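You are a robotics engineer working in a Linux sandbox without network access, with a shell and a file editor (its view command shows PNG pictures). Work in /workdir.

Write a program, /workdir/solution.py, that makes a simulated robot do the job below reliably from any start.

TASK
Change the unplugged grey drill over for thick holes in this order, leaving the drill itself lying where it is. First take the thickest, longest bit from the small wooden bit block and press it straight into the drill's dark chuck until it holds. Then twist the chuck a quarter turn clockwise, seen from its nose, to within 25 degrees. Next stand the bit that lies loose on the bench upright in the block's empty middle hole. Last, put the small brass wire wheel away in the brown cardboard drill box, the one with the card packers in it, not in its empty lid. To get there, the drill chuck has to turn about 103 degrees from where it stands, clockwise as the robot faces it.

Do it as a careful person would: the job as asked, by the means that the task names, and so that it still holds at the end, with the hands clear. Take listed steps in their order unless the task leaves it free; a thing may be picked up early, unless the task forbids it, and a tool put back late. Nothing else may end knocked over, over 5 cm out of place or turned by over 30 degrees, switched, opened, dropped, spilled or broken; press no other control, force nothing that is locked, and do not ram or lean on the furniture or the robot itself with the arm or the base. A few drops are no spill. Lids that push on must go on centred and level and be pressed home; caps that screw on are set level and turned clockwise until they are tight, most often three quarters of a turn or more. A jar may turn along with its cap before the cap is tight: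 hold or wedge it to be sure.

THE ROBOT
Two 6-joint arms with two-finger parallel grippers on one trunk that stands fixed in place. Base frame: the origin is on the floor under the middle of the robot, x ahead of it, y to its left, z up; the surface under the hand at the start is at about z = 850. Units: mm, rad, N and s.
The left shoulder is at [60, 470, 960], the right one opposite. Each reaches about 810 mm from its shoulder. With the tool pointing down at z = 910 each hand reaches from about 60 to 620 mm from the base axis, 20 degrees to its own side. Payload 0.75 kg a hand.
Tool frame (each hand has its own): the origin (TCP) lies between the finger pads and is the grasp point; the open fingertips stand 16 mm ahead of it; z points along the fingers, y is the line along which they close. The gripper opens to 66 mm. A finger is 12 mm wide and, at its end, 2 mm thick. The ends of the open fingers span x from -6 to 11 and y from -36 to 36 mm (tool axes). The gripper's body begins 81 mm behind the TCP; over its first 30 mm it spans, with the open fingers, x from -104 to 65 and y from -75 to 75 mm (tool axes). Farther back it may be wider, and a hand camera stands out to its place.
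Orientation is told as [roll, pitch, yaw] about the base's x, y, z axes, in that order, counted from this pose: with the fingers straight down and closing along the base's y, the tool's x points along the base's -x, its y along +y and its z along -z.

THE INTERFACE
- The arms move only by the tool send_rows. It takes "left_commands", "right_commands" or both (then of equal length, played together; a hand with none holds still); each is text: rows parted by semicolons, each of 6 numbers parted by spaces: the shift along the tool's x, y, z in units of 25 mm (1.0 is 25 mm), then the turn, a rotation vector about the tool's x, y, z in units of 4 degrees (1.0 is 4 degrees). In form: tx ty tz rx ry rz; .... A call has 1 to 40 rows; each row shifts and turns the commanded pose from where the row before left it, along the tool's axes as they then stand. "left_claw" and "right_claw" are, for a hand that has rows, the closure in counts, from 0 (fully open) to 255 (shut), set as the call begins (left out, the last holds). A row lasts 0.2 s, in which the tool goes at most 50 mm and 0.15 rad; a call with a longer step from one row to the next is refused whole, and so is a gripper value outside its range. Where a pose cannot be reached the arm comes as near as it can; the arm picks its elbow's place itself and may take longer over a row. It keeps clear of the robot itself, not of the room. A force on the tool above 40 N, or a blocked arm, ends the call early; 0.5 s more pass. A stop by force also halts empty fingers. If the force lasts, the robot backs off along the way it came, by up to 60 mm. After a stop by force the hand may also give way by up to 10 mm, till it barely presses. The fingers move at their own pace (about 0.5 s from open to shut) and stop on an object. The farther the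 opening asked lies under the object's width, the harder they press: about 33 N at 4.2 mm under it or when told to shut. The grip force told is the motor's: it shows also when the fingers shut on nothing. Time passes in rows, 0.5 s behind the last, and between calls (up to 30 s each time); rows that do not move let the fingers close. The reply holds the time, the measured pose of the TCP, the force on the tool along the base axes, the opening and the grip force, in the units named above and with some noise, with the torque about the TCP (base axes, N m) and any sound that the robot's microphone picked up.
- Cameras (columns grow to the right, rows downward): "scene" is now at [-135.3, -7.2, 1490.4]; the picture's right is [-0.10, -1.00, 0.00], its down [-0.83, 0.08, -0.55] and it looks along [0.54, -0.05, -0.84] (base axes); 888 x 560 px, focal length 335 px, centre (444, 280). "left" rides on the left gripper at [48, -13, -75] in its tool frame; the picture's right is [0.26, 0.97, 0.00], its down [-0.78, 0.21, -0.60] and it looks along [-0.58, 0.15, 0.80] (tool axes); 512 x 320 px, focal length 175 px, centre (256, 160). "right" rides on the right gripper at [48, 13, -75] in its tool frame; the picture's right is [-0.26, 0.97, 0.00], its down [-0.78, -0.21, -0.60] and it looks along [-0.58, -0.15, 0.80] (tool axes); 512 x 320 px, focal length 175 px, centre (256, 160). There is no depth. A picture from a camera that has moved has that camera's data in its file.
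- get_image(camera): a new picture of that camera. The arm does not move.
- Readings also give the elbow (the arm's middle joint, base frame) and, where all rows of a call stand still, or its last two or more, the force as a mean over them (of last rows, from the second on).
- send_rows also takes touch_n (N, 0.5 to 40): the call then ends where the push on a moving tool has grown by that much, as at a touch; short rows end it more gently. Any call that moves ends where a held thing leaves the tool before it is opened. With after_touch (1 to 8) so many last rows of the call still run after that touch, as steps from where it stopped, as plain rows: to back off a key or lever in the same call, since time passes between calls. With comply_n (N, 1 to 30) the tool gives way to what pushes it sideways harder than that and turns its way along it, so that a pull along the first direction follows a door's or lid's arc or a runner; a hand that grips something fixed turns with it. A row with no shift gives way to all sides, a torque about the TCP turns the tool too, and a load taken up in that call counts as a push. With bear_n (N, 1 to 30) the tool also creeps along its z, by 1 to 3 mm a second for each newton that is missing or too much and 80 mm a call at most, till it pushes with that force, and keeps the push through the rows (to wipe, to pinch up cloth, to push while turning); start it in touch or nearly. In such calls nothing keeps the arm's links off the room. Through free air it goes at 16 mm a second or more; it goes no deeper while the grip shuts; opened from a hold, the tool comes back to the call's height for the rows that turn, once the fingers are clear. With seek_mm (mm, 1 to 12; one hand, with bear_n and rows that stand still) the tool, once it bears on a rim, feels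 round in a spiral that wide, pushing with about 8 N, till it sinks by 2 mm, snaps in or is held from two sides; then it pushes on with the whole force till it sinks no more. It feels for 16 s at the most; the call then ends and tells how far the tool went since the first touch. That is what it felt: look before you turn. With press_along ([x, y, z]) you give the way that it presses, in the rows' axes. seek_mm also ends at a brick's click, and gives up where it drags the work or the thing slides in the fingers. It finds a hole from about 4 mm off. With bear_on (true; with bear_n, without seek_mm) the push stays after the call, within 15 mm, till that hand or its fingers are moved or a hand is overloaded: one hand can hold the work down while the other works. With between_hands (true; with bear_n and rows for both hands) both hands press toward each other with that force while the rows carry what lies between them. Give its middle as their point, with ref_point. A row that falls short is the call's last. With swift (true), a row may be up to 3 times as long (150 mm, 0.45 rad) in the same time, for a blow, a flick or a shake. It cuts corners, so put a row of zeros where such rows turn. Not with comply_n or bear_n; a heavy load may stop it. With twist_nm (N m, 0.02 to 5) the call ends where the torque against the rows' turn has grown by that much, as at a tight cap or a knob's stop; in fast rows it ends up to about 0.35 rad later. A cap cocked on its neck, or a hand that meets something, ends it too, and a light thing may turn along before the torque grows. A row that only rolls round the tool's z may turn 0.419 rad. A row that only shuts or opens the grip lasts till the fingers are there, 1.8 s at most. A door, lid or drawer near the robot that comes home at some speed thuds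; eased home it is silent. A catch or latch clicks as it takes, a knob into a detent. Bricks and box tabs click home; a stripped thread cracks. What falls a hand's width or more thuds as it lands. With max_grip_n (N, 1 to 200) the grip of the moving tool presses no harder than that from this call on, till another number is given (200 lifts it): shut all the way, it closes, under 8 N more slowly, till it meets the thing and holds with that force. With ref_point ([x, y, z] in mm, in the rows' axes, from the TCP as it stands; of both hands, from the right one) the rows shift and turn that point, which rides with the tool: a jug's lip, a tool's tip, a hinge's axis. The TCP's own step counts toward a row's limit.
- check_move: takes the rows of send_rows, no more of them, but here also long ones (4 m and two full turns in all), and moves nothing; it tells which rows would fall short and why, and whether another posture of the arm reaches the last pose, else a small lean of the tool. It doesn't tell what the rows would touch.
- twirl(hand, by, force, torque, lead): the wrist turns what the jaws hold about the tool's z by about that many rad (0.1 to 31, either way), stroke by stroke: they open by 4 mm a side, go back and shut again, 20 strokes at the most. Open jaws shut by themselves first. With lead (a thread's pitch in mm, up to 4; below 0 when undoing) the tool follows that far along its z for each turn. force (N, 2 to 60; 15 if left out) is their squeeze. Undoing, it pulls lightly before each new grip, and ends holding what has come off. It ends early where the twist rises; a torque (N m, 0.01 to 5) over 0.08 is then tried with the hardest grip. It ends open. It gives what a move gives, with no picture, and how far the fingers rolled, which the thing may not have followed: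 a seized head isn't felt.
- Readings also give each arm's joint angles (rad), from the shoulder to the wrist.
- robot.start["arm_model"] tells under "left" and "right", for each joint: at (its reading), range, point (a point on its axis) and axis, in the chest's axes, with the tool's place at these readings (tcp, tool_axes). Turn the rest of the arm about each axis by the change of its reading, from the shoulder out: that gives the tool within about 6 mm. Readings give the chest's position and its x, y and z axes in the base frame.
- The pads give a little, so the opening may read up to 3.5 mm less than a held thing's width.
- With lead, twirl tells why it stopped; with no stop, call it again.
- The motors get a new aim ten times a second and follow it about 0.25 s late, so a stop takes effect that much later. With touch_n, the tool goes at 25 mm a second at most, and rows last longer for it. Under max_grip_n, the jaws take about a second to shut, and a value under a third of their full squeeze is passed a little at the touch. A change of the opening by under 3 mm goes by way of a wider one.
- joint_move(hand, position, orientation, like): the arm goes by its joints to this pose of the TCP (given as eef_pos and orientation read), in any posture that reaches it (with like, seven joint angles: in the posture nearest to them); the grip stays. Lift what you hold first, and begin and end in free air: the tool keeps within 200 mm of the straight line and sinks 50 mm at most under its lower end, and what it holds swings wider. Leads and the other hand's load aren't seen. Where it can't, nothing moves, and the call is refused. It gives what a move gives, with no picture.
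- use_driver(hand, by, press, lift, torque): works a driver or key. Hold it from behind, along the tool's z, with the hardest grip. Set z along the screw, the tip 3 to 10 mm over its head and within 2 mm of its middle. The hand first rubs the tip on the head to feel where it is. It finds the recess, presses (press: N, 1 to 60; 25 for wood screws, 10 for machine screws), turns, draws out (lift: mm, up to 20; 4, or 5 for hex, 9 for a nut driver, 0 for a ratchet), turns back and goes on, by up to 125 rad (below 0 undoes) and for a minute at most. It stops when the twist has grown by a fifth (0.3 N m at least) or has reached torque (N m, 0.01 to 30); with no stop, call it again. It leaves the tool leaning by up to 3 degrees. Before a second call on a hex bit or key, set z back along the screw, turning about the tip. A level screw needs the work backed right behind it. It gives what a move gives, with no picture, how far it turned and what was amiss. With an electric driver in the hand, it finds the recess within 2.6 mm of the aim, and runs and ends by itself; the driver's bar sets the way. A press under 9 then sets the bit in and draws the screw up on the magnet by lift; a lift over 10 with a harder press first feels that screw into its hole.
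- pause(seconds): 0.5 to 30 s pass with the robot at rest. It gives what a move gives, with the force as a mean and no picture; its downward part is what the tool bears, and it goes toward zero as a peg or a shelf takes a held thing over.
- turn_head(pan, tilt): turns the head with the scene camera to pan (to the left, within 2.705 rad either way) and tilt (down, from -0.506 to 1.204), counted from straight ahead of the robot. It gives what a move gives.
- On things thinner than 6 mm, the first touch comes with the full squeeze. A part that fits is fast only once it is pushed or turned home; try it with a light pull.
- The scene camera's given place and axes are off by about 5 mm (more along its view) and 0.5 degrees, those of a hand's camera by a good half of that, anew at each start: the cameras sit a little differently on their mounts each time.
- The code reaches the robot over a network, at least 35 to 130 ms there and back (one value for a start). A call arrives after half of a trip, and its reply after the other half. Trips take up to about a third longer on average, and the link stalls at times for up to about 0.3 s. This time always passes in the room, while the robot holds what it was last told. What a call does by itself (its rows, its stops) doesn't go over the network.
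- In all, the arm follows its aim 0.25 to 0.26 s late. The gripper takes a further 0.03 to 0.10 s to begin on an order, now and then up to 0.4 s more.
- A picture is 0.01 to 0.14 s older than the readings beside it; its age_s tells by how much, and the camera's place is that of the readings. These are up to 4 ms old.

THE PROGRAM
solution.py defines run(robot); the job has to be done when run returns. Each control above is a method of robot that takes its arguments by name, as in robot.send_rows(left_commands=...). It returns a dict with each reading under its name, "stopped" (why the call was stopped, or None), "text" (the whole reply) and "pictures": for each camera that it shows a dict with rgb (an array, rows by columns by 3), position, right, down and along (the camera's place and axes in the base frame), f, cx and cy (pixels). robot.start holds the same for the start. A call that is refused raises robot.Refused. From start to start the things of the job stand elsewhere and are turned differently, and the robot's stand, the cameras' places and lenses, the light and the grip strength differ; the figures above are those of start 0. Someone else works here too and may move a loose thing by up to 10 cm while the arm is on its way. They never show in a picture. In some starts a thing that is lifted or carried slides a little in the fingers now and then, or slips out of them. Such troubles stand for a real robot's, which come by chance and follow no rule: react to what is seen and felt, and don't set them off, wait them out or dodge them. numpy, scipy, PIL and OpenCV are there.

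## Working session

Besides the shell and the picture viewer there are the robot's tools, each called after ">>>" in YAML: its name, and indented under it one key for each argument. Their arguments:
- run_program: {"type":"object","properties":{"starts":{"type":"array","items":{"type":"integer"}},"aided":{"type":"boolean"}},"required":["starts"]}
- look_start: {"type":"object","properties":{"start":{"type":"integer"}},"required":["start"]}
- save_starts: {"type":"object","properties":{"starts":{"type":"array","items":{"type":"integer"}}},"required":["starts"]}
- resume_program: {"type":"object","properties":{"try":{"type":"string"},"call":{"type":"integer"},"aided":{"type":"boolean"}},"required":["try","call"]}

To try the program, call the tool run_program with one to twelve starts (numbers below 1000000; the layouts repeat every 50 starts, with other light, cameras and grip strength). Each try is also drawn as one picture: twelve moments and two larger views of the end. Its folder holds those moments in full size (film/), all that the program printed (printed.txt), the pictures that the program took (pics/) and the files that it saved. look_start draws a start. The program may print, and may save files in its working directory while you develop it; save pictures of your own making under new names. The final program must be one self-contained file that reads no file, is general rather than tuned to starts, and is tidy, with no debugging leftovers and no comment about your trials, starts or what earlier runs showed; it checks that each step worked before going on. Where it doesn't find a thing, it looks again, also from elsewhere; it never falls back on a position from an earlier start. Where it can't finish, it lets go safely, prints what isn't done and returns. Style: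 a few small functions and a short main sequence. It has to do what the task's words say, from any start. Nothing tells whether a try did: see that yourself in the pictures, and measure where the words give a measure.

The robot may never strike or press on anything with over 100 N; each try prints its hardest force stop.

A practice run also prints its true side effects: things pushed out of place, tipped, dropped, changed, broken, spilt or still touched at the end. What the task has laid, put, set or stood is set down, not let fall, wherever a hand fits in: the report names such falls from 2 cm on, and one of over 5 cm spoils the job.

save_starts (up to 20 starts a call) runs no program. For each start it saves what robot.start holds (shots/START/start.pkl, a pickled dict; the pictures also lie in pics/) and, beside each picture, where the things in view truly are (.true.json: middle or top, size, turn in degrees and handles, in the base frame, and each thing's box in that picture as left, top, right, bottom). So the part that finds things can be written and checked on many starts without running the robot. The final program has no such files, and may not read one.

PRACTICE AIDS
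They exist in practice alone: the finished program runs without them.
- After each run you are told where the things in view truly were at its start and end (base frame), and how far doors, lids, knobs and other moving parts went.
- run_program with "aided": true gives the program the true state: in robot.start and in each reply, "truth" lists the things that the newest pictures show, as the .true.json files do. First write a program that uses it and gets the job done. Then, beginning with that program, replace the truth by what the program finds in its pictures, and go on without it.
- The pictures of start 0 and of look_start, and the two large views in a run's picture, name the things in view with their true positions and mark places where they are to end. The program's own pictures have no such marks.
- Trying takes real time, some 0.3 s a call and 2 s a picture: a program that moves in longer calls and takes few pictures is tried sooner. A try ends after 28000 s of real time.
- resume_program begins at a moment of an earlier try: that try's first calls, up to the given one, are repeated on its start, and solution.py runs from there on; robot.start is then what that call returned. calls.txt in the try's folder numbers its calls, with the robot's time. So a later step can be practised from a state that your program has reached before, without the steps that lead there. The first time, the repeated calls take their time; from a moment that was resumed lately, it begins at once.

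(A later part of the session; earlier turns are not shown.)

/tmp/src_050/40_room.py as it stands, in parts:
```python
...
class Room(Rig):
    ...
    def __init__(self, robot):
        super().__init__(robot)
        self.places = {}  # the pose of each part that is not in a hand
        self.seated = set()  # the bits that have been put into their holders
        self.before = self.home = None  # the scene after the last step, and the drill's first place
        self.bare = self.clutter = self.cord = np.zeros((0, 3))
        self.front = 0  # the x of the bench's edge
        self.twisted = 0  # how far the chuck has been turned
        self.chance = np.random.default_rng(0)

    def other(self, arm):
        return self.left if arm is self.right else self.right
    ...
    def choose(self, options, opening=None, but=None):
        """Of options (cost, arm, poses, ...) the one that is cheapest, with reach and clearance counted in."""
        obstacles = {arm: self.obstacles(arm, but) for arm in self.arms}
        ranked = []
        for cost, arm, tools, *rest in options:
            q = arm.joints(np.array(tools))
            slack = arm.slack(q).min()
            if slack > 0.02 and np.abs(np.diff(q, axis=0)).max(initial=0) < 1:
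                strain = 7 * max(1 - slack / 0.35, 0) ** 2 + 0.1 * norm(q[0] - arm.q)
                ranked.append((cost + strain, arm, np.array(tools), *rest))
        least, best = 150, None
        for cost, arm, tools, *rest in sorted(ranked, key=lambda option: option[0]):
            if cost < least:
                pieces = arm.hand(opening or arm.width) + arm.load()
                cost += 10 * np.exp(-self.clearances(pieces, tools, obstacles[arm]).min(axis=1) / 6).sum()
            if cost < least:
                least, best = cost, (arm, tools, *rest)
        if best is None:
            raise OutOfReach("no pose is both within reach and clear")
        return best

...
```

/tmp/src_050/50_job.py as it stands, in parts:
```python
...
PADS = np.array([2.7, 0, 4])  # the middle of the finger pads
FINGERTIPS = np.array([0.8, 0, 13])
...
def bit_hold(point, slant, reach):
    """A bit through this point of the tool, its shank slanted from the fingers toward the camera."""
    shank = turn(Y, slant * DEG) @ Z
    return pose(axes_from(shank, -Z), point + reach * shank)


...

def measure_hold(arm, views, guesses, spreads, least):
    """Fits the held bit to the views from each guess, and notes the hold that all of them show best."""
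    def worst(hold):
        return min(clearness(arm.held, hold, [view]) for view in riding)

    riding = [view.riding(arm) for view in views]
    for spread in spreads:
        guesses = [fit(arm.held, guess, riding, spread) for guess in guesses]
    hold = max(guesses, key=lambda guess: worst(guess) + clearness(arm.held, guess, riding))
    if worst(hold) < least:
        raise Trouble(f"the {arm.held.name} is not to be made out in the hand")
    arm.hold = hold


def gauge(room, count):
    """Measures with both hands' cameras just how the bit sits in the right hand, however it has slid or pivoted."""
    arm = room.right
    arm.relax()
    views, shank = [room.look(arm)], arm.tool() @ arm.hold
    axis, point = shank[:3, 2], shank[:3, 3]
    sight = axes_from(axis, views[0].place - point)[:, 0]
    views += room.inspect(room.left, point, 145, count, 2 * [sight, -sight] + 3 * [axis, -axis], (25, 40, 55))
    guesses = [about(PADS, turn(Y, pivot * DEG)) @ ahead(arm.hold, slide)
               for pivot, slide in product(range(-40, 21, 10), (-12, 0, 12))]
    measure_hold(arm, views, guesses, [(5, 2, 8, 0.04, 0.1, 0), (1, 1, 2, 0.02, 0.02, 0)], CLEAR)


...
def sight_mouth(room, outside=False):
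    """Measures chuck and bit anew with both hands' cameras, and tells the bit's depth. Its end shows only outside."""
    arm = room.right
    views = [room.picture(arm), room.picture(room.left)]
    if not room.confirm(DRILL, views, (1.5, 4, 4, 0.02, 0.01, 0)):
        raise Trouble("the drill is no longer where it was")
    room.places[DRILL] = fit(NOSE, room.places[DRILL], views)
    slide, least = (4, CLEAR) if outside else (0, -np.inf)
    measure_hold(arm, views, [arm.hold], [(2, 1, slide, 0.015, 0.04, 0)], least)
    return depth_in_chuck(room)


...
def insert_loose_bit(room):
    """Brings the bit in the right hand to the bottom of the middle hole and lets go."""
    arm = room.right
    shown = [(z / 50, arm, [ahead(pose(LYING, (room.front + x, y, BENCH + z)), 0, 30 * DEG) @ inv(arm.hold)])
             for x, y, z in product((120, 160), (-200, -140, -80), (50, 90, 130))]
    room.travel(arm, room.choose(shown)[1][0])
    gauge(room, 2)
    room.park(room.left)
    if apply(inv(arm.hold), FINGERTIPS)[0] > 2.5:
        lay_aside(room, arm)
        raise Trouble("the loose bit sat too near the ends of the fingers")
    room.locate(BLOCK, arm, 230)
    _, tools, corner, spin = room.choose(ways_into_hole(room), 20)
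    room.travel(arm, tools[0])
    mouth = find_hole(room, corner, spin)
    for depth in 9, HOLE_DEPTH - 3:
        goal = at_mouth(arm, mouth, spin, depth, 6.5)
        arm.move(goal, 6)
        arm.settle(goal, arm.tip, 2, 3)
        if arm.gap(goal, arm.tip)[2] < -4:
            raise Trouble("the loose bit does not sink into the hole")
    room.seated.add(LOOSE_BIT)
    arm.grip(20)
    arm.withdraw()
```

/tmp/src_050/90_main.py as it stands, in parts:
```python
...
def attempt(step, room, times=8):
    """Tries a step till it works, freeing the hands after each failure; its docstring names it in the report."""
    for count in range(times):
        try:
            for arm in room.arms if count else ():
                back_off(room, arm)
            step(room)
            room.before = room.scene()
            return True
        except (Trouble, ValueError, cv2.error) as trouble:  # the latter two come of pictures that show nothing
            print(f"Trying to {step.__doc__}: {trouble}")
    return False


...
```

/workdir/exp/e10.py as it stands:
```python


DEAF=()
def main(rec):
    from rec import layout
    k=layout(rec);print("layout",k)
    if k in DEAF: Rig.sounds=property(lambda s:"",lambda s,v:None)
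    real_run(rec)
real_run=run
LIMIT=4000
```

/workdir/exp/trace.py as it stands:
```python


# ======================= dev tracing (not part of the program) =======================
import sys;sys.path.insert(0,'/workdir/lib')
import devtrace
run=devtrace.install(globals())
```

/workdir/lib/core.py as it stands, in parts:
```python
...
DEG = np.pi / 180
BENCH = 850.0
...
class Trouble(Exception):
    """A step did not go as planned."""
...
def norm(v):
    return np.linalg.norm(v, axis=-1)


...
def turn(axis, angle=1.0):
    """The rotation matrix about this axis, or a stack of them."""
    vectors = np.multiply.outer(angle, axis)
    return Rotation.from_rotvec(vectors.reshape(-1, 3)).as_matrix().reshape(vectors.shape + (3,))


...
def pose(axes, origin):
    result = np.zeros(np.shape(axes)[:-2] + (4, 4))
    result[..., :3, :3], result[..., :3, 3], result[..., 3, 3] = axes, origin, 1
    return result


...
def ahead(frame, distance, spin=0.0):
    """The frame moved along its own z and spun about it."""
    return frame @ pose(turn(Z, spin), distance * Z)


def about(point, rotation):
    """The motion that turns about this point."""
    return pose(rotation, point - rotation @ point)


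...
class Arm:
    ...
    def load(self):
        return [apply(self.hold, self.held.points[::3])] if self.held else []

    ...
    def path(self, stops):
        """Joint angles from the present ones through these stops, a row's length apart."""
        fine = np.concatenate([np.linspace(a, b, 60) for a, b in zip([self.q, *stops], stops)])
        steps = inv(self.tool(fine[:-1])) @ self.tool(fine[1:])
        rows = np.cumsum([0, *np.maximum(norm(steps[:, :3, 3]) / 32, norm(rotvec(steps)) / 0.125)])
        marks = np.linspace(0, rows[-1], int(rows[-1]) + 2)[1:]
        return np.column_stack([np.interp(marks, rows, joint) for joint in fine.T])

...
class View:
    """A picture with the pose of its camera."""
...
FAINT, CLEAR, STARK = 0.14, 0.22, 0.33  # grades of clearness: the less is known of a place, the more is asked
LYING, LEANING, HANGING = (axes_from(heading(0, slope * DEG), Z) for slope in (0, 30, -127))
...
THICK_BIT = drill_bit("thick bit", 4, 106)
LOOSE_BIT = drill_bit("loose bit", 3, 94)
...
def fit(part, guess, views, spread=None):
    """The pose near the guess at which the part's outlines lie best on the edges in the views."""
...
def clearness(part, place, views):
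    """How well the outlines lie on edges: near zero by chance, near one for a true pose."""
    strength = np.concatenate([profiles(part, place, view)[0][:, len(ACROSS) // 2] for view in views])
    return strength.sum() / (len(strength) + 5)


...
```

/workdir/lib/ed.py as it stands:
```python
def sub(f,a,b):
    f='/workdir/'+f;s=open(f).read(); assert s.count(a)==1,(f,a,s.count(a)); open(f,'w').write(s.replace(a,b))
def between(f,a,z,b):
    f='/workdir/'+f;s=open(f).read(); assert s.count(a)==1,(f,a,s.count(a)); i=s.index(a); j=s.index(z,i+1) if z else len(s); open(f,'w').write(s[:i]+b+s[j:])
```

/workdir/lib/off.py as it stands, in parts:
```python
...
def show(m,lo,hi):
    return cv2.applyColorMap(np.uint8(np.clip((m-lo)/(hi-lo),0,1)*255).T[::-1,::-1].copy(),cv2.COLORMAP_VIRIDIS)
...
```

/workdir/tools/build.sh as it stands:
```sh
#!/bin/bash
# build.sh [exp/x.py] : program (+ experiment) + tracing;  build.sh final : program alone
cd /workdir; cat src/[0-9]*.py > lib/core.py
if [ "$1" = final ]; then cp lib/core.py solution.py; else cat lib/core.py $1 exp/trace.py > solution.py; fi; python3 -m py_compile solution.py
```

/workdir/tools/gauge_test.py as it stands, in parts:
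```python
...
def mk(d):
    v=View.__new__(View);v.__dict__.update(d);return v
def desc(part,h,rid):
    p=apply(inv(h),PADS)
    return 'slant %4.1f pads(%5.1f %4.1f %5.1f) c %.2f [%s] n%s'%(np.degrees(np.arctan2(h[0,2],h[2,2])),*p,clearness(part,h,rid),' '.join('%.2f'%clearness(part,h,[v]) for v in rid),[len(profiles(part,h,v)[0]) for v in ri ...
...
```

View /tmp/m.png

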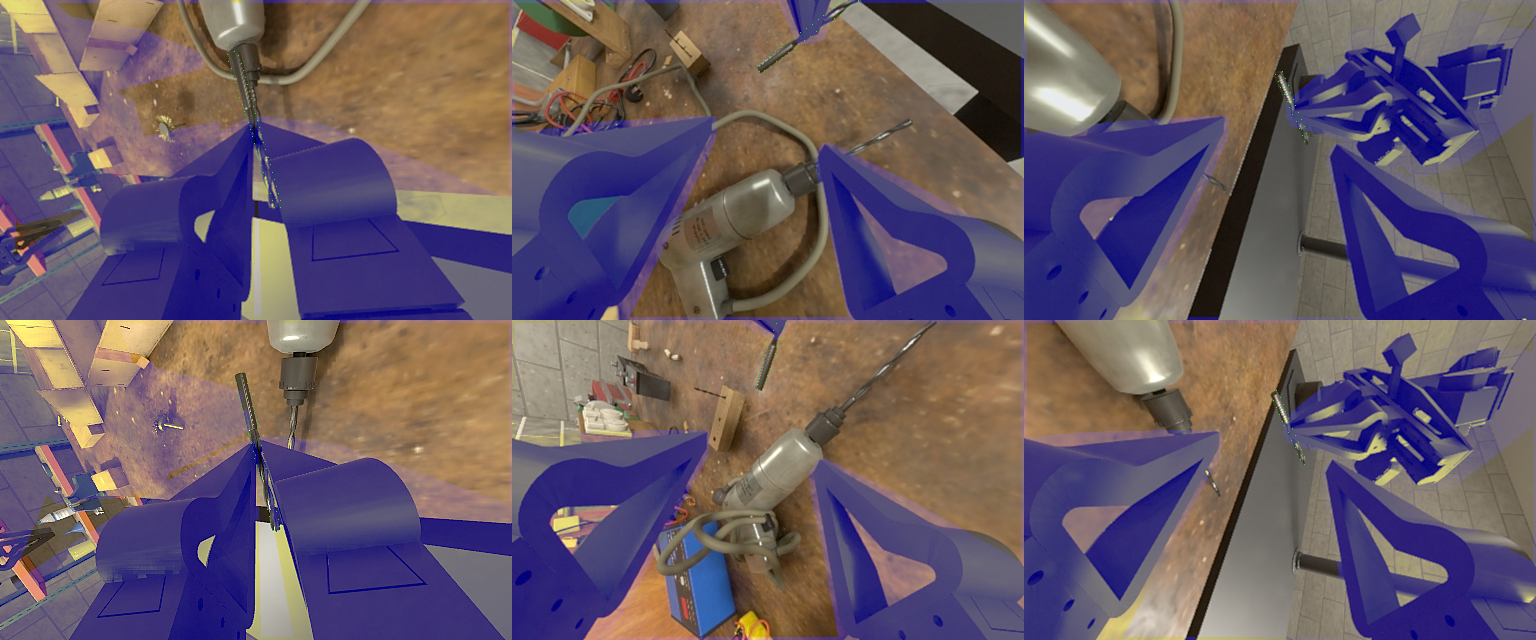

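```bash
cd /workdir && python3 - <<'E'
import sys; sys.path.insert(0,'lib')
from ed import *
f='src/50_job.py'
between(f,'def measure_hold(','def gauge(','''def measure_hold(arm, views, guesses, spreads, least=FAINT):
    """Fits the held bit to the views from each guess and notes the best hold, which two of the views must show."""
    def second_best(hold):
        return sorted(clearness(arm.held, hold, [view]) for view in riding)[-2]

    riding = [view.riding(arm) for view in views]
    for spread in spreads:
        guesses = [fit(arm.held, guess, riding, spread) for guess in guesses]
    hold = max(guesses, key=lambda guess: second_best(guess) + 2 * clearness(arm.held, guess, riding))
    if second_best(hold) < least:
        raise Trouble(f"the {arm.held.name} is not to be made out in the hand")
    arm.hold = hold


''')
sub(f,'(1, 1, 2, 0.02, 0.02, 0)], CLEAR)','(1, 1, 2, 0.02, 0.02, 0)])')
sub(f,'(4, CLEAR) if outside','(4, FAINT) if outside')
sub(f,'''    shown = [(z / 50, arm, [ahead(pose(LYING, (room.front + x, y, BENCH + z)), 0, 30 * DEG) @ inv(arm.hold)])
             for x, y, z''','''    shown = [(z / 50 + room.chance.random(), arm,
              [ahead(pose(LYING, (room.front + x, y, BENCH + z)), 0, 30 * DEG) @ inv(arm.hold)])
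             for x, y, z''')
E
awk 'length>120' src/*.py; tools/build.sh exp/e10.py
cat > tools/gauge_test2.py <<'E'
import sys;sys.path.insert(0,'/workdir/tools')
from gauge_test import *
View.riding=lambda s,a:s
class A:pass
def one(g):
    run,n,kind,vs=g;rid=[mk(d) for d in vs];arm=A();arm.held=part=LOOSE_BIT if kind=='loose' else THICK_BIT
    s=f'{run[-3:]} {n} {kind:6}';res=[]
    for h0 in ([bit_hold(FINGERTIPS,50,56),bit_hold(FINGERTIPS,70,45)] if kind=='loose' else [bit_hold(PADS,58,55),bit_hold(PADS,52,62)]):
        try:measure_hold(arm,rid,[about(PADS,turn(Y,p*DEG))@ahead(h0,sl) for p,sl in product(range(-40,21,10),(-12,0,12))],[(5,2,8,.04,.1,0),(1,1,2,.02,.02,0)])
        except Trouble:s+=' FAIL';continue
        if not res or norm((res[0]-arm.hold)[:3,3])>.7:s+=' | '+desc(part,arm.hold,rid)
        res.append(arm.hold)
    return s
if __name__=='__main__':
    cv2.setNumThreads(1)
    G=[g for f in sorted(glob.glob('/tmp/gauge_*.pkl')) for g in pickle.load(open(f,'rb'))]
    with Pool(2) as p:
        for r in p.imap(one,G):print(r,flush=True)
E
OMP_NUM_THREADS=1 OPENBLAS_NUM_THREADS=1 timeout 560 python3 tools/gauge_test2.py | sed 's/ n\[[^]]*\]//g'
```

```text
324 101 thick  | slant 49.3 pads( -2.3 -0.6 -54.1) c 0.57 [0.51 0.64]
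324 208 thick  | slant 40.0 pads( -2.4 -0.6 -53.4) c 0.53 [0.49 0.55]
324 356 loose  | slant 50.0 pads(  6.2 -0.0 -60.5) c 0.59 [0.48 0.69 0.54]
325 100 thick  | slant 49.6 pads( -1.5  0.7 -52.6) c 0.73 [0.75 0.65]
325 229 loose  | slant 49.4 pads(  6.5  0.6 -59.8) c 0.75 [0.76 0.68 0.66]
327 101 thick  | slant 49.7 pads( -1.4  0.3 -52.3) c 0.62 [0.62 0.52]
327 243 loose  | slant 48.9 pads(  5.6  0.6 -60.4) c 0.65 [0.59 0.71 0.52]
334 97 thick  | slant 50.3 pads( -1.4  0.5 -54.5) c 0.78 [0.73 0.79]
334 212 loose  | slant 48.3 pads(  6.5  0.5 -61.6) c 0.79 [0.73 0.93 0.49]
336 101 thick  | slant 50.8 pads( -0.3 -1.1 -53.7) c 0.67 [0.62 0.68]
336 220 loose  | slant 49.3 pads(  6.7 -0.9 -59.1) c 0.70 [0.67 0.70 0.60]
337 100 thick  | slant 54.4 pads(  1.2 -0.4 -56.7) c 0.58 [0.59 0.50]
337 229 loose  | slant 47.5 pads(  8.2 -0.5 -60.0) c 0.63 [0.52 0.67 0.61]
338 101 thick? | slant 48.8 pads( -1.4  0.3 -55.9) c 0.71 [0.72 0.64]
338 150 thick  | slant 43.6 pads( -0.6  0.9 -55.7) c 0.75 [0.60 0.85]
338 282 thick  | slant 37.8 pads(  0.4  0.4 -57.1) c 0.72 [0.60 0.78]
338 451 loose  | slant 40.5 pads(  9.4  0.6 -61.2) c 0.70 [0.69 0.66 0.60] | slant 40.5 pads(  9.5  0.7 -60.0) c 0.70 [0.75 0.65 0.54]
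338 496 loose  | slant 70.4 pads( 10.0  0.9 -44.7) c 0.78 [0.75 0.81 0.64]
342 101 thick  | slant 49.8 pads( -0.9  0.4 -54.5) c 0.77 [0.74 0.75]
342 228 loose  | slant 69.6 pads(  9.5  0.4 -45.8) c 0.62 [0.50 0.84 0.45]
346 98 thick  | slant 51.2 pads(  0.7  0.4 -52.5) c 0.66 [0.75 0.43]
346 249 loose  | slant 49.5 pads(  7.9 -0.3 -59.3) c 0.65 [0.68 0.57 0.59]
349 101 thick  | slant 50.2 pads( -2.1  0.5 -55.4) c 0.66 [0.54 0.80]
349 225 loose  | slant 50.7 pads(  7.5  0.3 -60.5) c 0.68 [0.58 0.70 0.68]
503 99 thick  | slant 54.2 pads(  0.0  0.7 -52.8) c 0.62 [0.61 0.56]
503 233 loose  | slant 49.1 pads(  7.7  0.4 -59.7) c 0.62 [0.54 0.59 0.63]
505 101 thick  | slant 52.5 pads( -1.8 -0.5 -55.3) c 0.64 [0.57 0.68]
505 217 loose  | slant 49.0 pads(  6.6 -0.3 -60.6) c 0.68 [0.61 0.76 0.54]
512 97 thick  | slant 53.5 pads( -0.5  0.6 -61.9) c 0.61 [0.66 0.45]
512 260 loose  | slant 49.0 pads(  7.5 -0.1 -59.0) c 0.70 [0.73 0.80 0.35]
524 99 thick  | slant 57.2 pads( -1.2 -0.2 -53.4) c 0.70 [0.71 0.63]
524 236 loose  | slant 69.4 pads(  9.1 -0.2 -45.0) c 0.78 [0.71 0.81 0.67]
526 100 thick  | slant 55.8 pads(  2.9  0.0 -54.3) c 0.46 [0.41 0.51]
526 231 loose  | slant 49.7 pads(  7.2  0.4 -60.3) c 0.63 [0.49 0.77 0.59]
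528 102 thick  | slant 59.3 pads(  0.5  0.5 -54.0) c 0.57 [0.60 0.47]
528 207 loose  | slant 49.8 pads(  9.7 -0.6 -58.1) c 0.58 [0.31 0.68 0.66]
540 103 thick  | slant 40.1 pads( -3.2  0.2 -55.3) c 0.53 [0.54 0.46]
540 152 thick? | slant 31.2 pads( -3.0  0.2 -56.9) c 0.49 [0.50 0.43]
540 173 thick  | slant 30.8 pads( -3.6  0.0 -56.9) c 0.52 [0.49 0.52] | slant 30.1 pads( -4.1 -0.0 -56.7) c 0.52 [0.50 0.51]
540 226 thick  | slant 26.4 pads( -5.1 -0.1 -56.7) c 0.46 [0.47 0.43] | slant 26.2 pads( -5.2 -0.3 -55.7) c 0.45 [0.44 0.43]
540 272 thick  | slant 28.4 pads( -4.5 -0.2 -56.8) c 0.43 [0.45 0.37] | slant 27.0 pads(  2.8  0.9 -60.7) c 0.42 [0.46 0.33]
540 347 thick? | slant 23.1 pads( -4.5 -0.1 -55.5) c 0.46 [0.40 0.50] | slant 22.0 pads( -5.0  0.8 -55.0) c 0.47 [0.42 0.49]
540 367 thick  | slant 23.0 pads( -4.7 -0.2 -55.3) c 0.50 [0.47 0.49]
540 443 thick  | slant 11.8 pads( -5.6  0.5 -54.0) c 0.59 [0.71 0.38]
615 101 thick  | slant 58.1 pads( -1.3 -0.6 -54.1) c 0.55 [0.60 0.44]
615 244 loose  | slant 50.3 pads(  9.1 -1.0 -59.0) c 0.68 [0.62 0.72 0.61]
618 102 thick  | slant 52.5 pads( -0.0  0.2 -84.4) c 0.56 [0.44 0.66]
618 226 loose  | slant 49.6 pads(  7.1  0.0 -59.2) c 0.64 [0.64 0.64 0.51]
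629 99 thick  | slant 52.5 pads( -0.4  0.1 -52.6) c 0.78 [0.80 0.68]
629 218 loose  | slant 69.9 pads(  8.4  0.5 -45.5) c 0.61 [0.70 0.69 0.27]
633 100 thick  | slant 51.8 pads( -0.8 -0.4 -53.4) c 0.67 [0.58 0.71]
633 221 loose  | slant 70.2 pads(  7.1 -0.7 -44.9) c 0.47 [0.38 0.69 0.17]
633 232 loose  | slant 70.6 pads(  7.8 -1.0 -45.2) c 0.45 [0.38 0.63 0.15]
633 243 loose  | slant 70.3 pads(  8.0 -0.4 -45.1) c 0.48 [0.49 0.60 0.19]
633 254 loose  | slant 71.3 pads(  7.7 -0.1 -45.3) c 0.46 [0.40 0.66 0.08]
633 265 loose  | slant 70.5 pads(  7.6 -0.5 -44.8) c 0.43 [0.33 0.64 0.18]
633 276 loose  | slant 70.7 pads(  8.2 -0.1 -45.1) c 0.47 [0.40 0.64 0.20]
633 286 loose  | slant 70.5 pads(  7.9 -0.5 -44.9) c 0.46 [0.42 0.63 0.16]
633 297 loose  | slant 70.5 pads(  7.5 -1.0 -44.7) c 0.46 [0.38 0.64 0.20]
641 100 thick  | slant 51.5 pads( -0.4  0.5 -69.0) c 0.60 [0.46 0.77]
641 220 loose  | slant 49.8 pads(  6.8  0.1 -58.9) c 0.77 [0.53 0.96 0.71]
645 129 thick  | slant 57.1 pads( -1.3  0.4 -53.8) c 0.68 [0.73 0.56]
645 248 loose  | slant 70.1 pads(  9.2  0.5 -43.1) c 0.65 [0.79 0.66 0.32]
647 101 thick  | slant 58.3 pads( -0.1  0.1 -53.6) c 0.48 [0.45 0.48]
647 165 thick  | slant 47.9 pads( -0.9 -0.4 -53.6) c 0.48 [0.38 0.62]
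647 278 loose  | slant 49.9 pads(  8.8 -0.1 -59.0) c 0.59 [0.43 0.74 0.54]
```

```bash
cd /workdir && python3 - <<'E'
import sys; sys.path.insert(0,'lib')
from ed import *
f='src/50_job.py'
sub(f,'''    shown = [(z / 50 + room.chance.random(), arm,
              [ahead(pose(LYING, (room.front + x, y, BENCH + z)), 0, 30 * DEG) @ inv(arm.hold)])
             for x, y, z''','''    shown = [(z / 50, arm, [ahead(pose(LYING, (room.front + x, y, BENCH + z)), 0, 30 * DEG) @ inv(arm.hold)])
             for x, y, z''')
f='src/40_room.py'
sub(f,'''        self.chance = np.random.default_rng(0)
''','''        self.chance = np.random.default_rng(0)
        self.whim = 0  # how much chance counts in a choice, so that a step that keeps failing is tried in other ways
''')
sub(f,'ranked.append((cost + strain, arm,','ranked.append((cost + strain + self.whim * self.chance.random(), arm,')
f='src/90_main.py'
sub(f,'''    for count in range(times):
        try:
''','''    for count in range(times):
        room.whim = max(count - 1, 0) / 2
        try:
''')
E
awk 'length>120' src/*.py; cat tools/mock.py | head -80
```

```text
"""mock.py RUN : dry-run solution.py on a kinematic mock; survey from the recorded run, later vision stubbed"""
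import sys,os,pickle,glob,numpy as np,importlib.util
from scipy.spatial.transform import Rotation as Ro
sys.path.insert(0,'/workdir/lib');import off,devtrace
rig0,D=off.load(sys.argv[1]);FD=np.diag([-1.,1,-1])
class M:
    class Refused(Exception):pass
    start=D['start']
    def __init__(s):
        s.T={};s.w={};s.t=0;s.n=0
        for h in('left','right'):
            T=np.eye(4);T[:3,3]=s.start[h+'_eef_pos'];T[:3,:3]=Ro.from_euler('xyz',s.start[h+'_orientation']).as_matrix()@FD;s.T[h]=T;s.w[h]=66
        s.q={h:getattr(rig0,h).read_joints(T) for h,T in s.T.items()}
    def real(s,h):
        a=getattr(rig0,h);aim=a.read_joints(s.T[h]);s.q[h]=np.clip(s.q[h],aim-a.lag(aim,np.ones(6)),aim-a.lag(aim,-np.ones(6)));return a.read_chain(s.q[h])[2]
    def r(s):
        s.t+=.6;r=dict(time=s.t,stopped=None,text='')
        for h in s.T:
            T=s.real(h);r.update({h+'_eef_pos':T[:3,3],h+'_orientation':Ro.from_matrix(T[:3,:3]@FD).as_euler('xyz'),h+'_width':s.w[h],h+'_force':[0,0,0],h+'_grip_force':0,h+'_joint angles':[0]*7})
        return r
    def send_rows(s,**k):
        stack=[f.name for f in __import__('traceback').extract_stack()]
        for h in s.T:
            if h+'_commands' in k:
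                rows=[np.array(x.split(),float) for x in k[h+'_commands'].split(';')];assert len(rows)<=40
                for x in rows:
                    if np.linalg.norm(x[:3])*25>50 or np.linalg.norm(x[3:])*np.radians(4)>.15: raise s.Refused('long row')
                for x in rows:
                    S=np.eye(4);S[:3,3]=x[:3]*25;S[:3,:3]=Ro.from_rotvec(x[3:]*np.radians(4)).as_matrix();s.T[h]=s.T[h]@S;s.t+=.2;s.real(h)
            if h+'_claw' in k: s.w[h]=max(32 if 'twist_stroke' in stack else 47 if 'take_wheel' in stack else 5,66*(1-k[h+'_claw']/255))
        return s.r()
    def joint_move(s,hand,position,orientation,**k):
        s.T[hand][:3,3]=position;s.T[hand][:3,:3]=Ro.from_euler('xyz',orientation).as_matrix()@FD
        stack=[f.name for f in __import__('traceback').extract_stack()];s.n+='press_home' in stack
        return dict(s.r(),**({'heard':'snap'} if s.n==6 and 'press_home' in stack else {}))
    def pause(s,**k):return s.r()
    turn_head=pause
    def get_image(s,camera):
        v=[v for v in D['views'] if (v['arm'] or 'scene')==camera][0]
        T=v['told'] if camera=='scene' else s.real(camera)@getattr(rig0,camera).mount
        return dict(stopped=None,pictures={camera:dict(rgb=v['rgb'],f=v['f'],cx=v['lens'][0,2]+.5,cy=v['lens'][1,2]+.5,position=T[:3,3],right=T[:3,0],down=T[:3,1],along=T[:3,2])})
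os.makedirs('/tmp/mock',exist_ok=True);os.chdir('/tmp/mock')
G={'__name__':'solution'};exec(compile(open('/workdir/solution.py').read().split('# ======================= dev')[0],'/workdir/solution.py','exec'),G)
Room=G['Room'];sv=Room.survey;Room.match=lambda *a:False
def survey(s):
    V=rig0.views[:11 if '019'<sys.argv[1]<'020' else 15];m={rig0.left:s.left,rig0.right:s.right,None:None}
    for v in V: v.__class__=G['View'];v.arm=m[v.arm];v.hands={m[a]:b for a,b in v.hands.items()};v.real=True
    s.views+=V;s.reference=V[0];s.errors=rig0.errors;s.assume(s.errors);sv(s);return V
Room.survey=survey
fit,cl,mc=G['fit'],G['clearness'],Room.map_cord
G['fit']=lambda p,g,V,s=None:fit(p,g,V,s) if hasattr(V[-1],'real') else g
G['clearness']=lambda p,g,V:cl(p,g,V) if hasattr(V[-1],'real') else 1/(1+1e-3*np.linalg.norm(g[:3,3]-(D.get('truth0') or D['truth'])['thick drill bit']['centre']))
G['right_way_round']=lambda p,g,V:g
def map_cord(s):
    V=s.views;s.views=[v for v in V if hasattr(v,'real')];mc(s);s.views=V
Room.map_cord=map_cord
devtrace.install(G)(M())
```

```bash
cd /workdir && sed -i "s/^G\['right_way_round'\]=.*/&\nmh=G['measure_hold'];G['measure_hold']=lambda arm,V,g,*a:mh(arm,V,[arm.hold],*a)/" tools/mock.py && tools/build.sh exp/e10.py; rm -f /tmp/mock/out.txt; timeout 550 python3 tools/mock.py 041_start195 >/tmp/mock_stdout 2>&1; tail -5 /tmp/mock_stdout; grep -E "Trying|DONE|done|Error" /tmp/mock/out.txt | cut -c1-110 | head -30; tools/build.sh final && wc -l solution.py && cp solution.py /tmp/sol_051.py && rm -rf /tmp/src_051 && cp -r src /tmp/src_051
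```

```text
Trying to press the thick bit into the chuck: the thick bit does not go home in the chuck
[ 173   193 cpu  31 v75] DONE chuck_thick_bit thick [ 492 -286  911] -1.0 0 drill [374 -73 877] 12.8  medium [
[ 210   243 cpu  35 v81] DONE twist_chuck thick [ 492 -286  911] -1.0 0 drill [374 -73 877] 12.8  medium [ 316
[ 267   319 cpu  40 v93] DONE stand_loose_bit thick [ 492 -286  911] -1.0 0 drill [374 -73 877] 12.8  medium [
[ 308   375 cpu  43 v105] DONE box_wheel thick [ 492 -286  911] -1.0 0 drill [374 -73 877] 12.8  medium [ 316 
The job is done.
1544 solution.py
```

>>> run_program:
  starts: [706,719,722,732,733,739,743]

```text
start 706: the program ran to its end; ended at 484 s after 287 calls; force stops 0; side effects: none; picture: runs/051_start706/film.png
truly, at the start (base frame, mm): drill chuck nose middle [367.0, -20.0, 883.0], turned 90.0 degrees; drill chuck middle [387.0, -21.0, 883.0], turned to 1.0 degrees (shut 0.0, open 360.0); medium drill bit middle [316.0, -230.0, 853.0], turned -90.0 degrees; bit block slot top [459.0, -128.0, 857.0], turned -178.0 degrees; wire wheel middle [402.0, 235.0, 874.0], turned 61.0 degrees; cardboard drill box top [619.0, 260.0, 853.0], turned -85.0 degrees; thick drill bit middle [417.0, -130.0, 911.0], turned -178.0 degrees; drill bit block middle [459.0, -128.0, 865.0], turned -178.0 degrees; grey drill cord middle [535.0, -193.0, 893.0]; electric drill middle [494.0, 13.0, 877.0], turned 0.0 degrees; drill trigger middle [525.0, 26.0, 874.0], slid to -0.0 (shut 0.0, open 7.0); drill plug middle [584.0, -150.0, 871.0], turned -90.0 degrees
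truly, at the end (base frame, mm): drill chuck nose middle [367.0, -21.0, 884.0], turned -90.0 degrees; drill chuck middle [388.0, -21.0, 884.0], turned to -92.6 degrees (shut 0.0, open 360.0); medium drill bit middle [461.0, -131.0, 905.0], turned 143.0 degrees; bit block slot top [461.0, -132.0, 857.0], turned -173.0 degrees; wire wheel middle [601.0, 287.0, 868.0], turned -51.0 degrees; cardboard drill box top [619.0, 260.0, 853.0], turned -85.0 degrees; cartridge fuse middle [384.0, -570.0, 857.0], turned -80.0 degrees; cartridge fuse middle [384.0, -645.0, 857.0], turned -105.0 degrees; wood chip middle [543.0, -445.0, 852.0], turned -120.0 degrees; timber batten middle [300.0, 770.0, 870.0], turned -88.0 degrees; gate battery middle [495.0, -690.0, 897.0], turned -87.0 degrees; cardboard box lid middle [598.0, 515.0, 926.0], turned -85.0 degrees; grey drill cord middle [535.0, -193.0, 893.0]; inner bench outlet switch middle [625.0, -645.0, 1033.0], turned to 0.0 degrees (shut 0.0, open 48.0); drill bit block middle [461.0, -132.0, 865.0], turned -173.0 degrees; marked pine block middle [490.0, 750.0, 867.0], turned -86.0 degrees
truly, parts that move: drill chuck turns from 0 (shut) to 360 (open) degrees: 1 at the start, -92.6 to 1.7 on the way, -92.6 at the end; drill trigger slides from 0 (shut) to 7 (open) mm: -0 at the start, -0 to -0 on the way, -0 at the end; inner bench outlet switch turns from 0 (shut) to 48 (open) degrees: 0 at the start, 0 to 0 on the way, 0 at the end; blue charger black clamp lever turns from 0 (shut) to 28 (open) degrees: -0 at the start, -0 to -0 on the way, -0 at the end; multimeter dial turns from 0 (shut) to 180 (open) degrees: 0 at the start, 0 to 0 on the way, 0 at the end
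The job is done.

start 719: the program ran to its end; ended at 551 s after 350 calls; force stops 0; side effects: none; picture: runs/051_start719/film.png
truly, at the start (base frame, mm): drill chuck nose middle [355.0, -16.0, 874.0], turned 92.0 degrees; drill chuck middle [374.0, -23.0, 877.0], turned to 12.8 degrees (shut 0.0, open 360.0); medium drill bit middle [316.0, -230.0, 853.0], turned -90.0 degrees; bit block slot top [438.0, -234.0, 857.0], turned -175.0 degrees; wire wheel middle [448.0, 223.0, 874.0], turned 67.0 degrees; cardboard drill box top [619.0, 260.0, 853.0], turned -85.0 degrees; thick drill bit middle [396.0, -238.0, 911.0], turned -175.0 degrees; thin drill bit middle [480.0, -230.0, 899.0], turned -175.0 degrees; drill bit block middle [438.0, -234.0, 865.0], turned -175.0 degrees; electric drill middle [485.0, -29.0, 892.0], turned -21.0 degrees; drill trigger middle [518.0, -28.0, 896.0], slid to -0.0 (shut 0.0, open 7.0); grey drill cord middle [547.0, -30.0, 911.0]; drill plug middle [567.0, -164.0, 872.0], turned -102.0 degrees
truly, at the end (base frame, mm): drill chuck nose middle [363.0, -12.0, 874.0], turned -108.0 degrees; drill chuck middle [383.0, -18.0, 876.0], turned to -79.9 degrees (shut 0.0, open 360.0); medium drill bit middle [433.0, -239.0, 905.0], turned -13.0 degrees; bit block slot top [433.0, -240.0, 857.0], turned -173.0 degrees; wire wheel middle [561.0, 286.0, 868.0], turned 24.0 degrees; cardboard drill box top [619.0, 260.0, 853.0], turned -85.0 degrees; cartridge fuse middle [384.0, -570.0, 857.0], turned -80.0 degrees; cartridge fuse middle [384.0, -645.0, 857.0], turned -105.0 degrees; drill bit block middle [433.0, -240.0, 865.0], turned -173.0 degrees; thin drill bit middle [475.0, -234.0, 899.0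], turned -174.0 degrees; wood chip middle [543.0, -445.0, 852.0], turned -120.0 degrees; timber batten middle [300.0, 770.0, 870.0], turned -88.0 degrees; gate battery middle [495.0, -690.0, 897.0], turned -87.0 degrees; cardboard box lid middle [598.0, 515.0, 926.0], turned -85.0 degrees; inner bench outlet switch middle [625.0, -645.0, 1033.0], turned to 0.0 degrees (shut 0.0, open 48.0); marked pine block middle [490.0, 750.0, 867.0], turned -86.0 degrees
truly, parts that move: drill chuck turns from 0 (shut) to 360 (open) degrees: 12.8 at the start, -79.9 to 14.5 on the way, -79.9 at the end; drill trigger slides from 0 (shut) to 7 (open) mm: -0 at the start, -0 to 1.6 on the way, -0 at the end; inner bench outlet switch turns from 0 (shut) to 48 (open) degrees: 0 at the start, 0 to 0 on the way, 0 at the end; blue charger black clamp lever turns from 0 (shut) to 28 (open) degrees: -0 at the start, -0 to -0 on the way, -0 at the end; start key slides from 0 (shut) to 2 (open) mm: -0 at the start, -0 to -0 on the way, -0 at the end; multimeter dial turns from 0 (shut) to 180 (open) degrees: 0 at the start, 0 to 0 on the way, 0 at the end; charge rate knob turns from 0 (shut) to 120 (open) degrees: 60 at the start, 60 to 60 on the way, 60 at the end
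Trying to press the thick bit into the chuck: the thick bit does not find the chuck's mouth
The job is done.

start 722: the program ran to its end; ended at 518 s after 303 calls; force stops 0; side effects: none; picture: runs/051_start722/film.png
truly, at the start (base frame, mm): drill chuck nose middle [355.0, -16.0, 874.0], turned 92.0 degrees; drill chuck middle [374.0, -23.0, 877.0], turned to 12.8 degrees (shut 0.0, open 360.0); medium drill bit middle [316.0, -230.0, 853.0], turned -90.0 degrees; wire wheel middle [304.0, 179.0, 874.0], turned -119.0 degrees; cardboard drill box top [619.0, 260.0, 853.0], turned -85.0 degrees; thin drill bit middle [416.0, -180.0, 899.0], turned -17.0 degrees; thick drill bit middle [496.0, -204.0, 911.0], turned -17.0 degrees; drill bit block middle [456.0, -192.0, 865.0], turned -17.0 degrees; electric drill middle [485.0, -29.0, 892.0], turned -21.0 degrees; drill trigger middle [518.0, -28.0, 896.0], slid to -0.0 (shut 0.0, open 7.0); grey drill cord middle [547.0, -30.0, 911.0]; drill plug middle [567.0, -164.0, 872.0], turned -102.0 degrees; cardboard drill box middle [619.0, 260.0, 887.0], turned -85.0 degrees
truly, at the end (base frame, mm): drill chuck nose middle [355.0, -11.0, 883.0], turned -118.0 degrees; drill chuck middle [373.0, -21.0, 883.0], turned to -83.7 degrees (shut 0.0, open 360.0); medium drill bit middle [450.0, -193.0, 905.0], turned -151.0 degrees; wire wheel middle [603.0, 258.0, 867.0], turned -159.0 degrees; cardboard drill box top [619.0, 260.0, 853.0], turned -85.0 degrees; cartridge fuse middle [384.0, -570.0, 857.0], turned -80.0 degrees; cartridge fuse middle [384.0, -645.0, 857.0], turned -105.0 degrees; thin drill bit middle [410.0, -181.0, 899.0], turned -17.0 degrees; wood chip middle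 [543.0, -445.0, 852.0], turned -120.0 degrees; timber batten middle [300.0, 770.0, 870.0], turned -88.0 degrees; gate battery middle [495.0, -690.0, 897.0], turned -87.0 degrees; drill bit block middle [451.0, -193.0, 865.0], turned -17.0 degrees; cardboard box lid middle [598.0, 515.0, 926.0], turned -85.0 degrees; inner bench outlet switch middle [625.0, -645.0, 1033.0], turned to 0.0 degrees (shut 0.0, open 48.0); marked pine block middle [490.0, 750.0, 867.0], turned -86.0 degrees
truly, parts that move: drill chuck turns from 0 (shut) to 360 (open) degrees: 12.8 at the start, -83.8 to 15.2 on the way, -83.7 at the end; drill trigger slides from 0 (shut) to 7 (open) mm: -0 at the start, -0 to 1.2 on the way, -0 at the end; inner bench outlet switch turns from 0 (shut) to 48 (open) degrees: 0 at the start, 0 to 0 on the way, 0 at the end; blue charger black clamp lever turns from 0 (shut) to 28 (open) degrees: -0 at the start, -0 to -0 on the way, -0 at the end; start key slides from 0 (shut) to 2 (open) mm: -0 at the start, -0 to -0 on the way, -0 at the end; multimeter dial turns from 0 (shut) to 180 (open) degrees: 0 at the start, 0 to 0 on the way, 0 at the end; rate key slides from 0 (shut) to 2 (open) mm: -0 at the start, -0 to -0 on the way, -0 at the end; charge rate knob turns from 0 (shut) to 120 (open) degrees: 60 at the start, 60 to 60 on the way, 60 at the end
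The job is done.

start 732: the program ran to its end; ended at 469 s after 297 calls; force stops 0; side effects: none; picture: runs/051_start732/film.png
truly, at the start (base frame, mm): drill chuck nose middle [355.0, -65.0, 874.0], turned 92.0 degrees; drill chuck middle [374.0, -73.0, 877.0], turned to 12.8 degrees (shut 0.0, open 360.0); medium drill bit middle [316.0, -280.0, 853.0], turned -90.0 degrees; bit block slot top [470.0, -191.0, 857.0], turned -39.0 degrees; wire wheel middle [406.0, 140.0, 874.0], turned 97.0 degrees; cardboard drill box top [619.0, 210.0, 853.0], turned -85.0 degrees; thick drill bit middle [503.0, -217.0, 911.0], turned -38.0 degrees; electric drill middle [485.0, -79.0, 892.0], turned -21.0 degrees; drill bit block middle [470.0, -191.0, 865.0], turned -39.0 degrees; drill trigger middle [518.0, -78.0, 896.0], slid to -0.0 (shut 0.0, open 7.0); grey drill cord middle [547.0, -80.0, 911.0]; drill plug middle [567.0, -214.0, 872.0], turned -102.0 degrees; cardboard drill box middle [619.0, 210.0, 887.0], turned -85.0 degrees
truly, at the end (base frame, mm): drill chuck nose middle [366.0, -67.0, 874.0], turned -107.0 degrees; drill chuck middle [385.0, -73.0, 876.0], turned to -88.0 degrees (shut 0.0, open 360.0); medium drill bit middle [466.0, -191.0, 905.0], turned 160.0 degrees; bit block slot top [466.0, -192.0, 857.0], turned -39.0 degrees; wire wheel middle [603.0, 238.0, 867.0], turned 22.0 degrees; cardboard drill box top [619.0, 210.0, 853.0], turned -85.0 degrees; cartridge fuse middle [384.0, -620.0, 857.0], turned -80.0 degrees; timber batten middle [300.0, 720.0, 870.0], turned -88.0 degrees; cartridge fuse middle [384.0, -695.0, 857.0], turned -105.0 degrees; wood chip middle [543.0, -495.0, 852.0], turned -120.0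 degrees; thin drill bit middle [433.0, -165.0, 899.0], turned -39.0 degrees; drill bit block middle [466.0, -192.0, 865.0], turned -39.0 degrees; cardboard box lid middle [598.0, 465.0, 926.0], turned -85.0 degrees; marked pine block middle [490.0, 700.0, 867.0], turned -86.0 degrees; gate battery middle [495.0, -740.0, 897.0], turned -87.0 degrees
truly, parts that move: drill chuck turns from 0 (shut) to 360 (open) degrees: 12.8 at the start, -88.3 to 14.8 on the way, -88 at the end; drill trigger slides from 0 (shut) to 7 (open) mm: -0 at the start, -0 to 1.1 on the way, -0 at the end; blue charger black clamp lever turns from 0 (shut) to 28 (open) degrees: -0 at the start, -0 to -0 on the way, -0 at the end; multimeter dial turns from 0 (shut) to 180 (open) degrees: 0 at the start, 0 to 0 on the way, 0 at the end; inner bench outlet switch turns from 0 (shut) to 48 (open) degrees: 0 at the start, 0 to 0 on the way, 0 at the end; charge rate knob turns from 0 (shut) to 120 (open) degrees: 60 at the start, 60 to 60 on the way, 60 at the end
The job is done.

start 733: the program ran to its end; ended at 528 s after 342 calls; force stops 0; side effects: none; picture: runs/051_start733/film.png
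truly, at the start (base frame, mm): drill chuck nose middle [417.0, -20.0, 883.0], turned 90.0 degrees; drill chuck middle [437.0, -20.0, 883.0], turned to 1.1 degrees (shut 0.0, open 360.0); medium drill bit middle [366.0, -230.0, 853.0], turned -90.0 degrees; bit block slot top [525.0, -384.0, 857.0], turned -78.0 degrees; wire wheel middle [392.0, 181.0, 874.0], turned -21.0 degrees; cardboard drill box top [669.0, 260.0, 853.0], turned -85.0 degrees; thin drill bit middle [516.0, -343.0, 899.0], turned -78.0 degrees; electric drill middle [544.0, 14.0, 877.0], turned 0.0 degrees; drill trigger middle [575.0, 26.0, 874.0], slid to -0.0 (shut 0.0, open 7.0); drill bit block middle [525.0, -384.0, 865.0], turned -78.0 degrees; thick drill bit middle [534.0, -425.0, 911.0], turned -78.0 degrees; grey drill cord middle [623.0, -214.0, 902.0]; drill plug middle [634.0, -150.0, 871.0], turned -89.0 degrees
truly, at the end (base frame, mm): drill chuck nose middle [417.0, -18.0, 884.0], turned -91.0 degrees; drill chuck middle [438.0, -19.0, 884.0], turned to -91.8 degrees (shut 0.0, open 360.0); medium drill bit middle [525.0, -386.0, 905.0], turned 109.0 degrees; bit block slot top [525.0, -385.0, 857.0], turned -76.0 degrees; wire wheel middle [635.0, 288.0, 868.0], turned 108.0 degrees; cardboard drill box top [669.0, 260.0, 853.0], turned -85.0 degrees; cartridge fuse middle [434.0, -570.0, 857.0], turned -80.0 degrees; cartridge fuse middle [434.0, -645.0, 857.0], turned -105.0 degrees; drill bit block middle [525.0, -385.0, 865.0], turned -76.0 degrees; timber batten middle [350.0, 770.0, 870.0], turned -88.0 degrees; wood chip middle [593.0, -445.0, 852.0], turned -120.0 degrees; gate battery middle [545.0, -690.0, 897.0], turned -87.0 degrees; cardboard box lid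 middle [648.0, 515.0, 926.0], turned -85.0 degrees
truly, parts that move: drill chuck turns from 0 (shut) to 360 (open) degrees: 1.1 at the start, -91.8 to 2.4 on the way, -91.8 at the end; drill trigger slides from 0 (shut) to 7 (open) mm: -0 at the start, -0 to -0 on the way, -0 at the end; blue charger black clamp lever turns from 0 (shut) to 28 (open) degrees: -0 at the start, -0 to -0 on the way, -0 at the end; multimeter dial turns from 0 (shut) to 180 (open) degrees: 0 at the start, 0 to 0 on the way, 0 at the end; inner bench outlet switch turns from 0 (shut) to 48 (open) degrees: 0 at the start, 0 to 0 on the way, 0 at the end; blue charger red clamp lever turns from 0 (shut) to 28 (open) degrees: -0 at the start, -0 to -0 on the way, -0 at the end; charge rate knob turns from 0 (shut) to 120 (open) degrees: 60 at the start, 60 to 60 on the way, 60 at the end
The job is done.

start 739: the program ran to its end; ended at 482 s after 281 calls; force stops 0; side effects: none; picture: runs/051_start739/film.png
truly, at the start (base frame, mm): drill chuck nose middle [367.0, -20.0, 883.0], turned 90.0 degrees; drill chuck middle [387.0, -20.0, 883.0], turned to 1.2 degrees (shut 0.0, open 360.0); medium drill bit middle [316.0, -230.0, 853.0], turned -90.0 degrees; bit block slot top [415.0, -353.0, 857.0], turned -50.0 degrees; wire wheel middle [321.0, 41.0, 874.0], turned -16.0 degrees; cardboard drill box top [619.0, 260.0, 853.0], turned -85.0 degrees; thin drill bit middle [388.0, -321.0, 899.0], turned -50.0 degrees; electric drill middle [494.0, 14.0, 877.0], turned 0.0 degrees; thick drill bit middle [442.0, -385.0, 911.0], turned -50.0 degrees; drill trigger middle [525.0, 26.0, 874.0], slid to -0.0 (shut 0.0, open 7.0); drill bit block middle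 [415.0, -353.0, 865.0], turned -50.0 degrees; grey drill cord middle [542.0, -218.0, 897.0]; drill plug middle [584.0, -150.0, 871.0], turned -90.0 degrees
truly, at the end (base frame, mm): drill chuck nose middle [367.0, -22.0, 884.0], turned -90.0 degrees; drill chuck middle [388.0, -22.0, 884.0], turned to -92.3 degrees (shut 0.0, open 360.0); medium drill bit middle [417.0, -353.0, 905.0], turned 150.0 degrees; bit block slot top [417.0, -354.0, 857.0], turned -49.0 degrees; wire wheel middle [601.0, 288.0, 868.0], turned -84.0 degrees; cardboard drill box top [619.0, 260.0, 853.0], turned -85.0 degrees; thin drill bit middle [389.0, -322.0, 899.0], turned -49.0 degrees; cartridge fuse middle [384.0, -570.0, 857.0], turned -80.0 degrees; drill bit block middle [417.0, -354.0, 865.0], turned -49.0 degrees; cartridge fuse middle [384.0, -645.0, 857.0], turned -105.0 degrees; wood chip middle [543.0, -445.0, 852.0], turned -120.0 degrees; timber batten middle [300.0, 770.0, 870.0], turned -88.0 degrees; gate battery middle [495.0, -690.0, 897.0], turned -87.0 degrees; cardboard box lid middle [598.0, 515.0, 926.0], turned -85.0 degrees; grey drill cord middle [542.0, -218.0, 896.0]; inner bench outlet switch middle [625.0, -645.0, 1033.0], turned to 0.0 degrees (shut 0.0, open 48.0)
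truly, parts that move: drill chuck turns from 0 (shut) to 360 (open) degrees: 1.2 at the start, -92.3 to 1.5 on the way, -92.3 at the end; drill trigger slides from 0 (shut) to 7 (open) mm: -0 at the start, -0 to -0 on the way, -0 at the end; inner bench outlet switch turns from 0 (shut) to 48 (open) degrees: 0 at the start, 0 to 0 on the way, 0 at the end; blue charger black clamp lever turns from 0 (shut) to 28 (open) degrees: -0 at the start, -0 to -0 on the way, -0 at the end; multimeter dial turns from 0 (shut) to 180 (open) degrees: 0 at the start, 0 to 0 on the way, 0 at the end; charge rate knob turns from 0 (shut) to 120 (open) degrees: 60 at the start, 60 to 60 on the way, 60 at the end
The job is done.

start 743: the program ran to its end; ended at 501 s after 322 calls; force stops 0; side effects: none; picture: runs/051_start743/film.png
truly, at the start (base frame, mm): drill chuck nose middle [367.0, 31.0, 883.0], turned 89.0 degrees; drill chuck middle [387.0, 31.0, 883.0], turned to 1.1 degrees (shut 0.0, open 360.0); medium drill bit middle [316.0, -180.0, 853.0], turned -90.0 degrees; bit block slot top [486.0, -288.0, 857.0], turned -142.0 degrees; wire wheel middle [362.0, 187.0, 874.0], turned 58.0 degrees; cardboard drill box top [619.0, 310.0, 853.0], turned -85.0 degrees; thick drill bit middle [453.0, -314.0, 911.0], turned -142.0 degrees; grey drill cord middle [521.0, -151.0, 899.0]; thin drill bit middle [519.0, -262.0, 899.0], turned -142.0 degrees; drill bit block middle [486.0, -288.0, 865.0], turned -142.0 degrees; electric drill middle [494.0, 64.0, 877.0], turned -1.0 degrees; drill trigger middle [525.0, 77.0, 874.0], slid to -0.0 (shut 0.0, open 7.0); drill plug middle [584.0, -100.0, 871.0], turned -90.0 degrees; wood chip middle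 [543.0, -395.0, 852.0], turned -120.0 degrees; cartridge fuse middle [384.0, -520.0, 857.0], turned -80.0 degrees
truly, at the end (base frame, mm): drill chuck nose middle [369.0, 26.0, 884.0], turned -88.0 degrees; drill chuck middle [389.0, 27.0, 884.0], turned to -99.2 degrees (shut 0.0, open 360.0); medium drill bit middle [488.0, -288.0, 905.0], turned 168.0 degrees; bit block slot top [487.0, -288.0, 857.0], turned -144.0 degrees; wire wheel middle [590.0, 292.0, 868.0], turned -136.0 degrees; cardboard drill box top [619.0, 311.0, 853.0], turned -85.0 degrees; cartridge fuse middle [384.0, -520.0, 857.0], turned -80.0 degrees; cartridge fuse middle [384.0, -595.0, 857.0], turned -105.0 degrees; gate battery middle [495.0, -640.0, 897.0], turned -87.0 degrees; drill bit block middle [487.0, -288.0, 865.0], turned -144.0 degrees; wood chip middle [543.0, -395.0, 852.0], turned -120.0 degrees; inner bench outlet switch middle [625.0, -595.0, 1033.0], turned to 0.0 degrees (shut 0.0, open 48.0); cardboard box lid middle [598.0, 565.0, 926.0], turned -85.0 degrees; timber batten middle [300.0, 820.0, 870.0], turned -88.0 degrees; grey drill cord middle [519.0, -151.0, 898.0]; cardboard drill box middle [619.0, 311.0, 887.0], turned -85.0 degrees
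truly, parts that move: drill chuck turns from 0 (shut) to 360 (open) degrees: 1.1 at the start, -99.2 to 1.1 on the way, -99.2 at the end; drill trigger slides from 0 (shut) to 7 (open) mm: -0 at the start, -0 to -0 on the way, -0 at the end; inner bench outlet switch turns from 0 (shut) to 48 (open) degrees: 0 at the start, 0 to 0 on the way, 0 at the end; blue charger black clamp lever turns from 0 (shut) to 28 (open) degrees: -0 at the start, -0 to -0 on the way, -0 at the end; multimeter dial turns from 0 (shut) to 180 (open) degrees: 0 at the start, 0 to 0 on the way, 0 at the end; start key slides from 0 (shut) to 2 (open) mm: -0 at the start, -0 to -0 on the way, -0 at the end; blue charger red clamp lever turns from 0 (shut) to 28 (open) degrees: -0 at the start, -0 to -0 on the way, -0 at the end; outer bench outlet switch turns from 0 (shut) to 48 (open) degrees: 0 at the start, 0 to 0 on the way, 0 at the end
The job is done.
```

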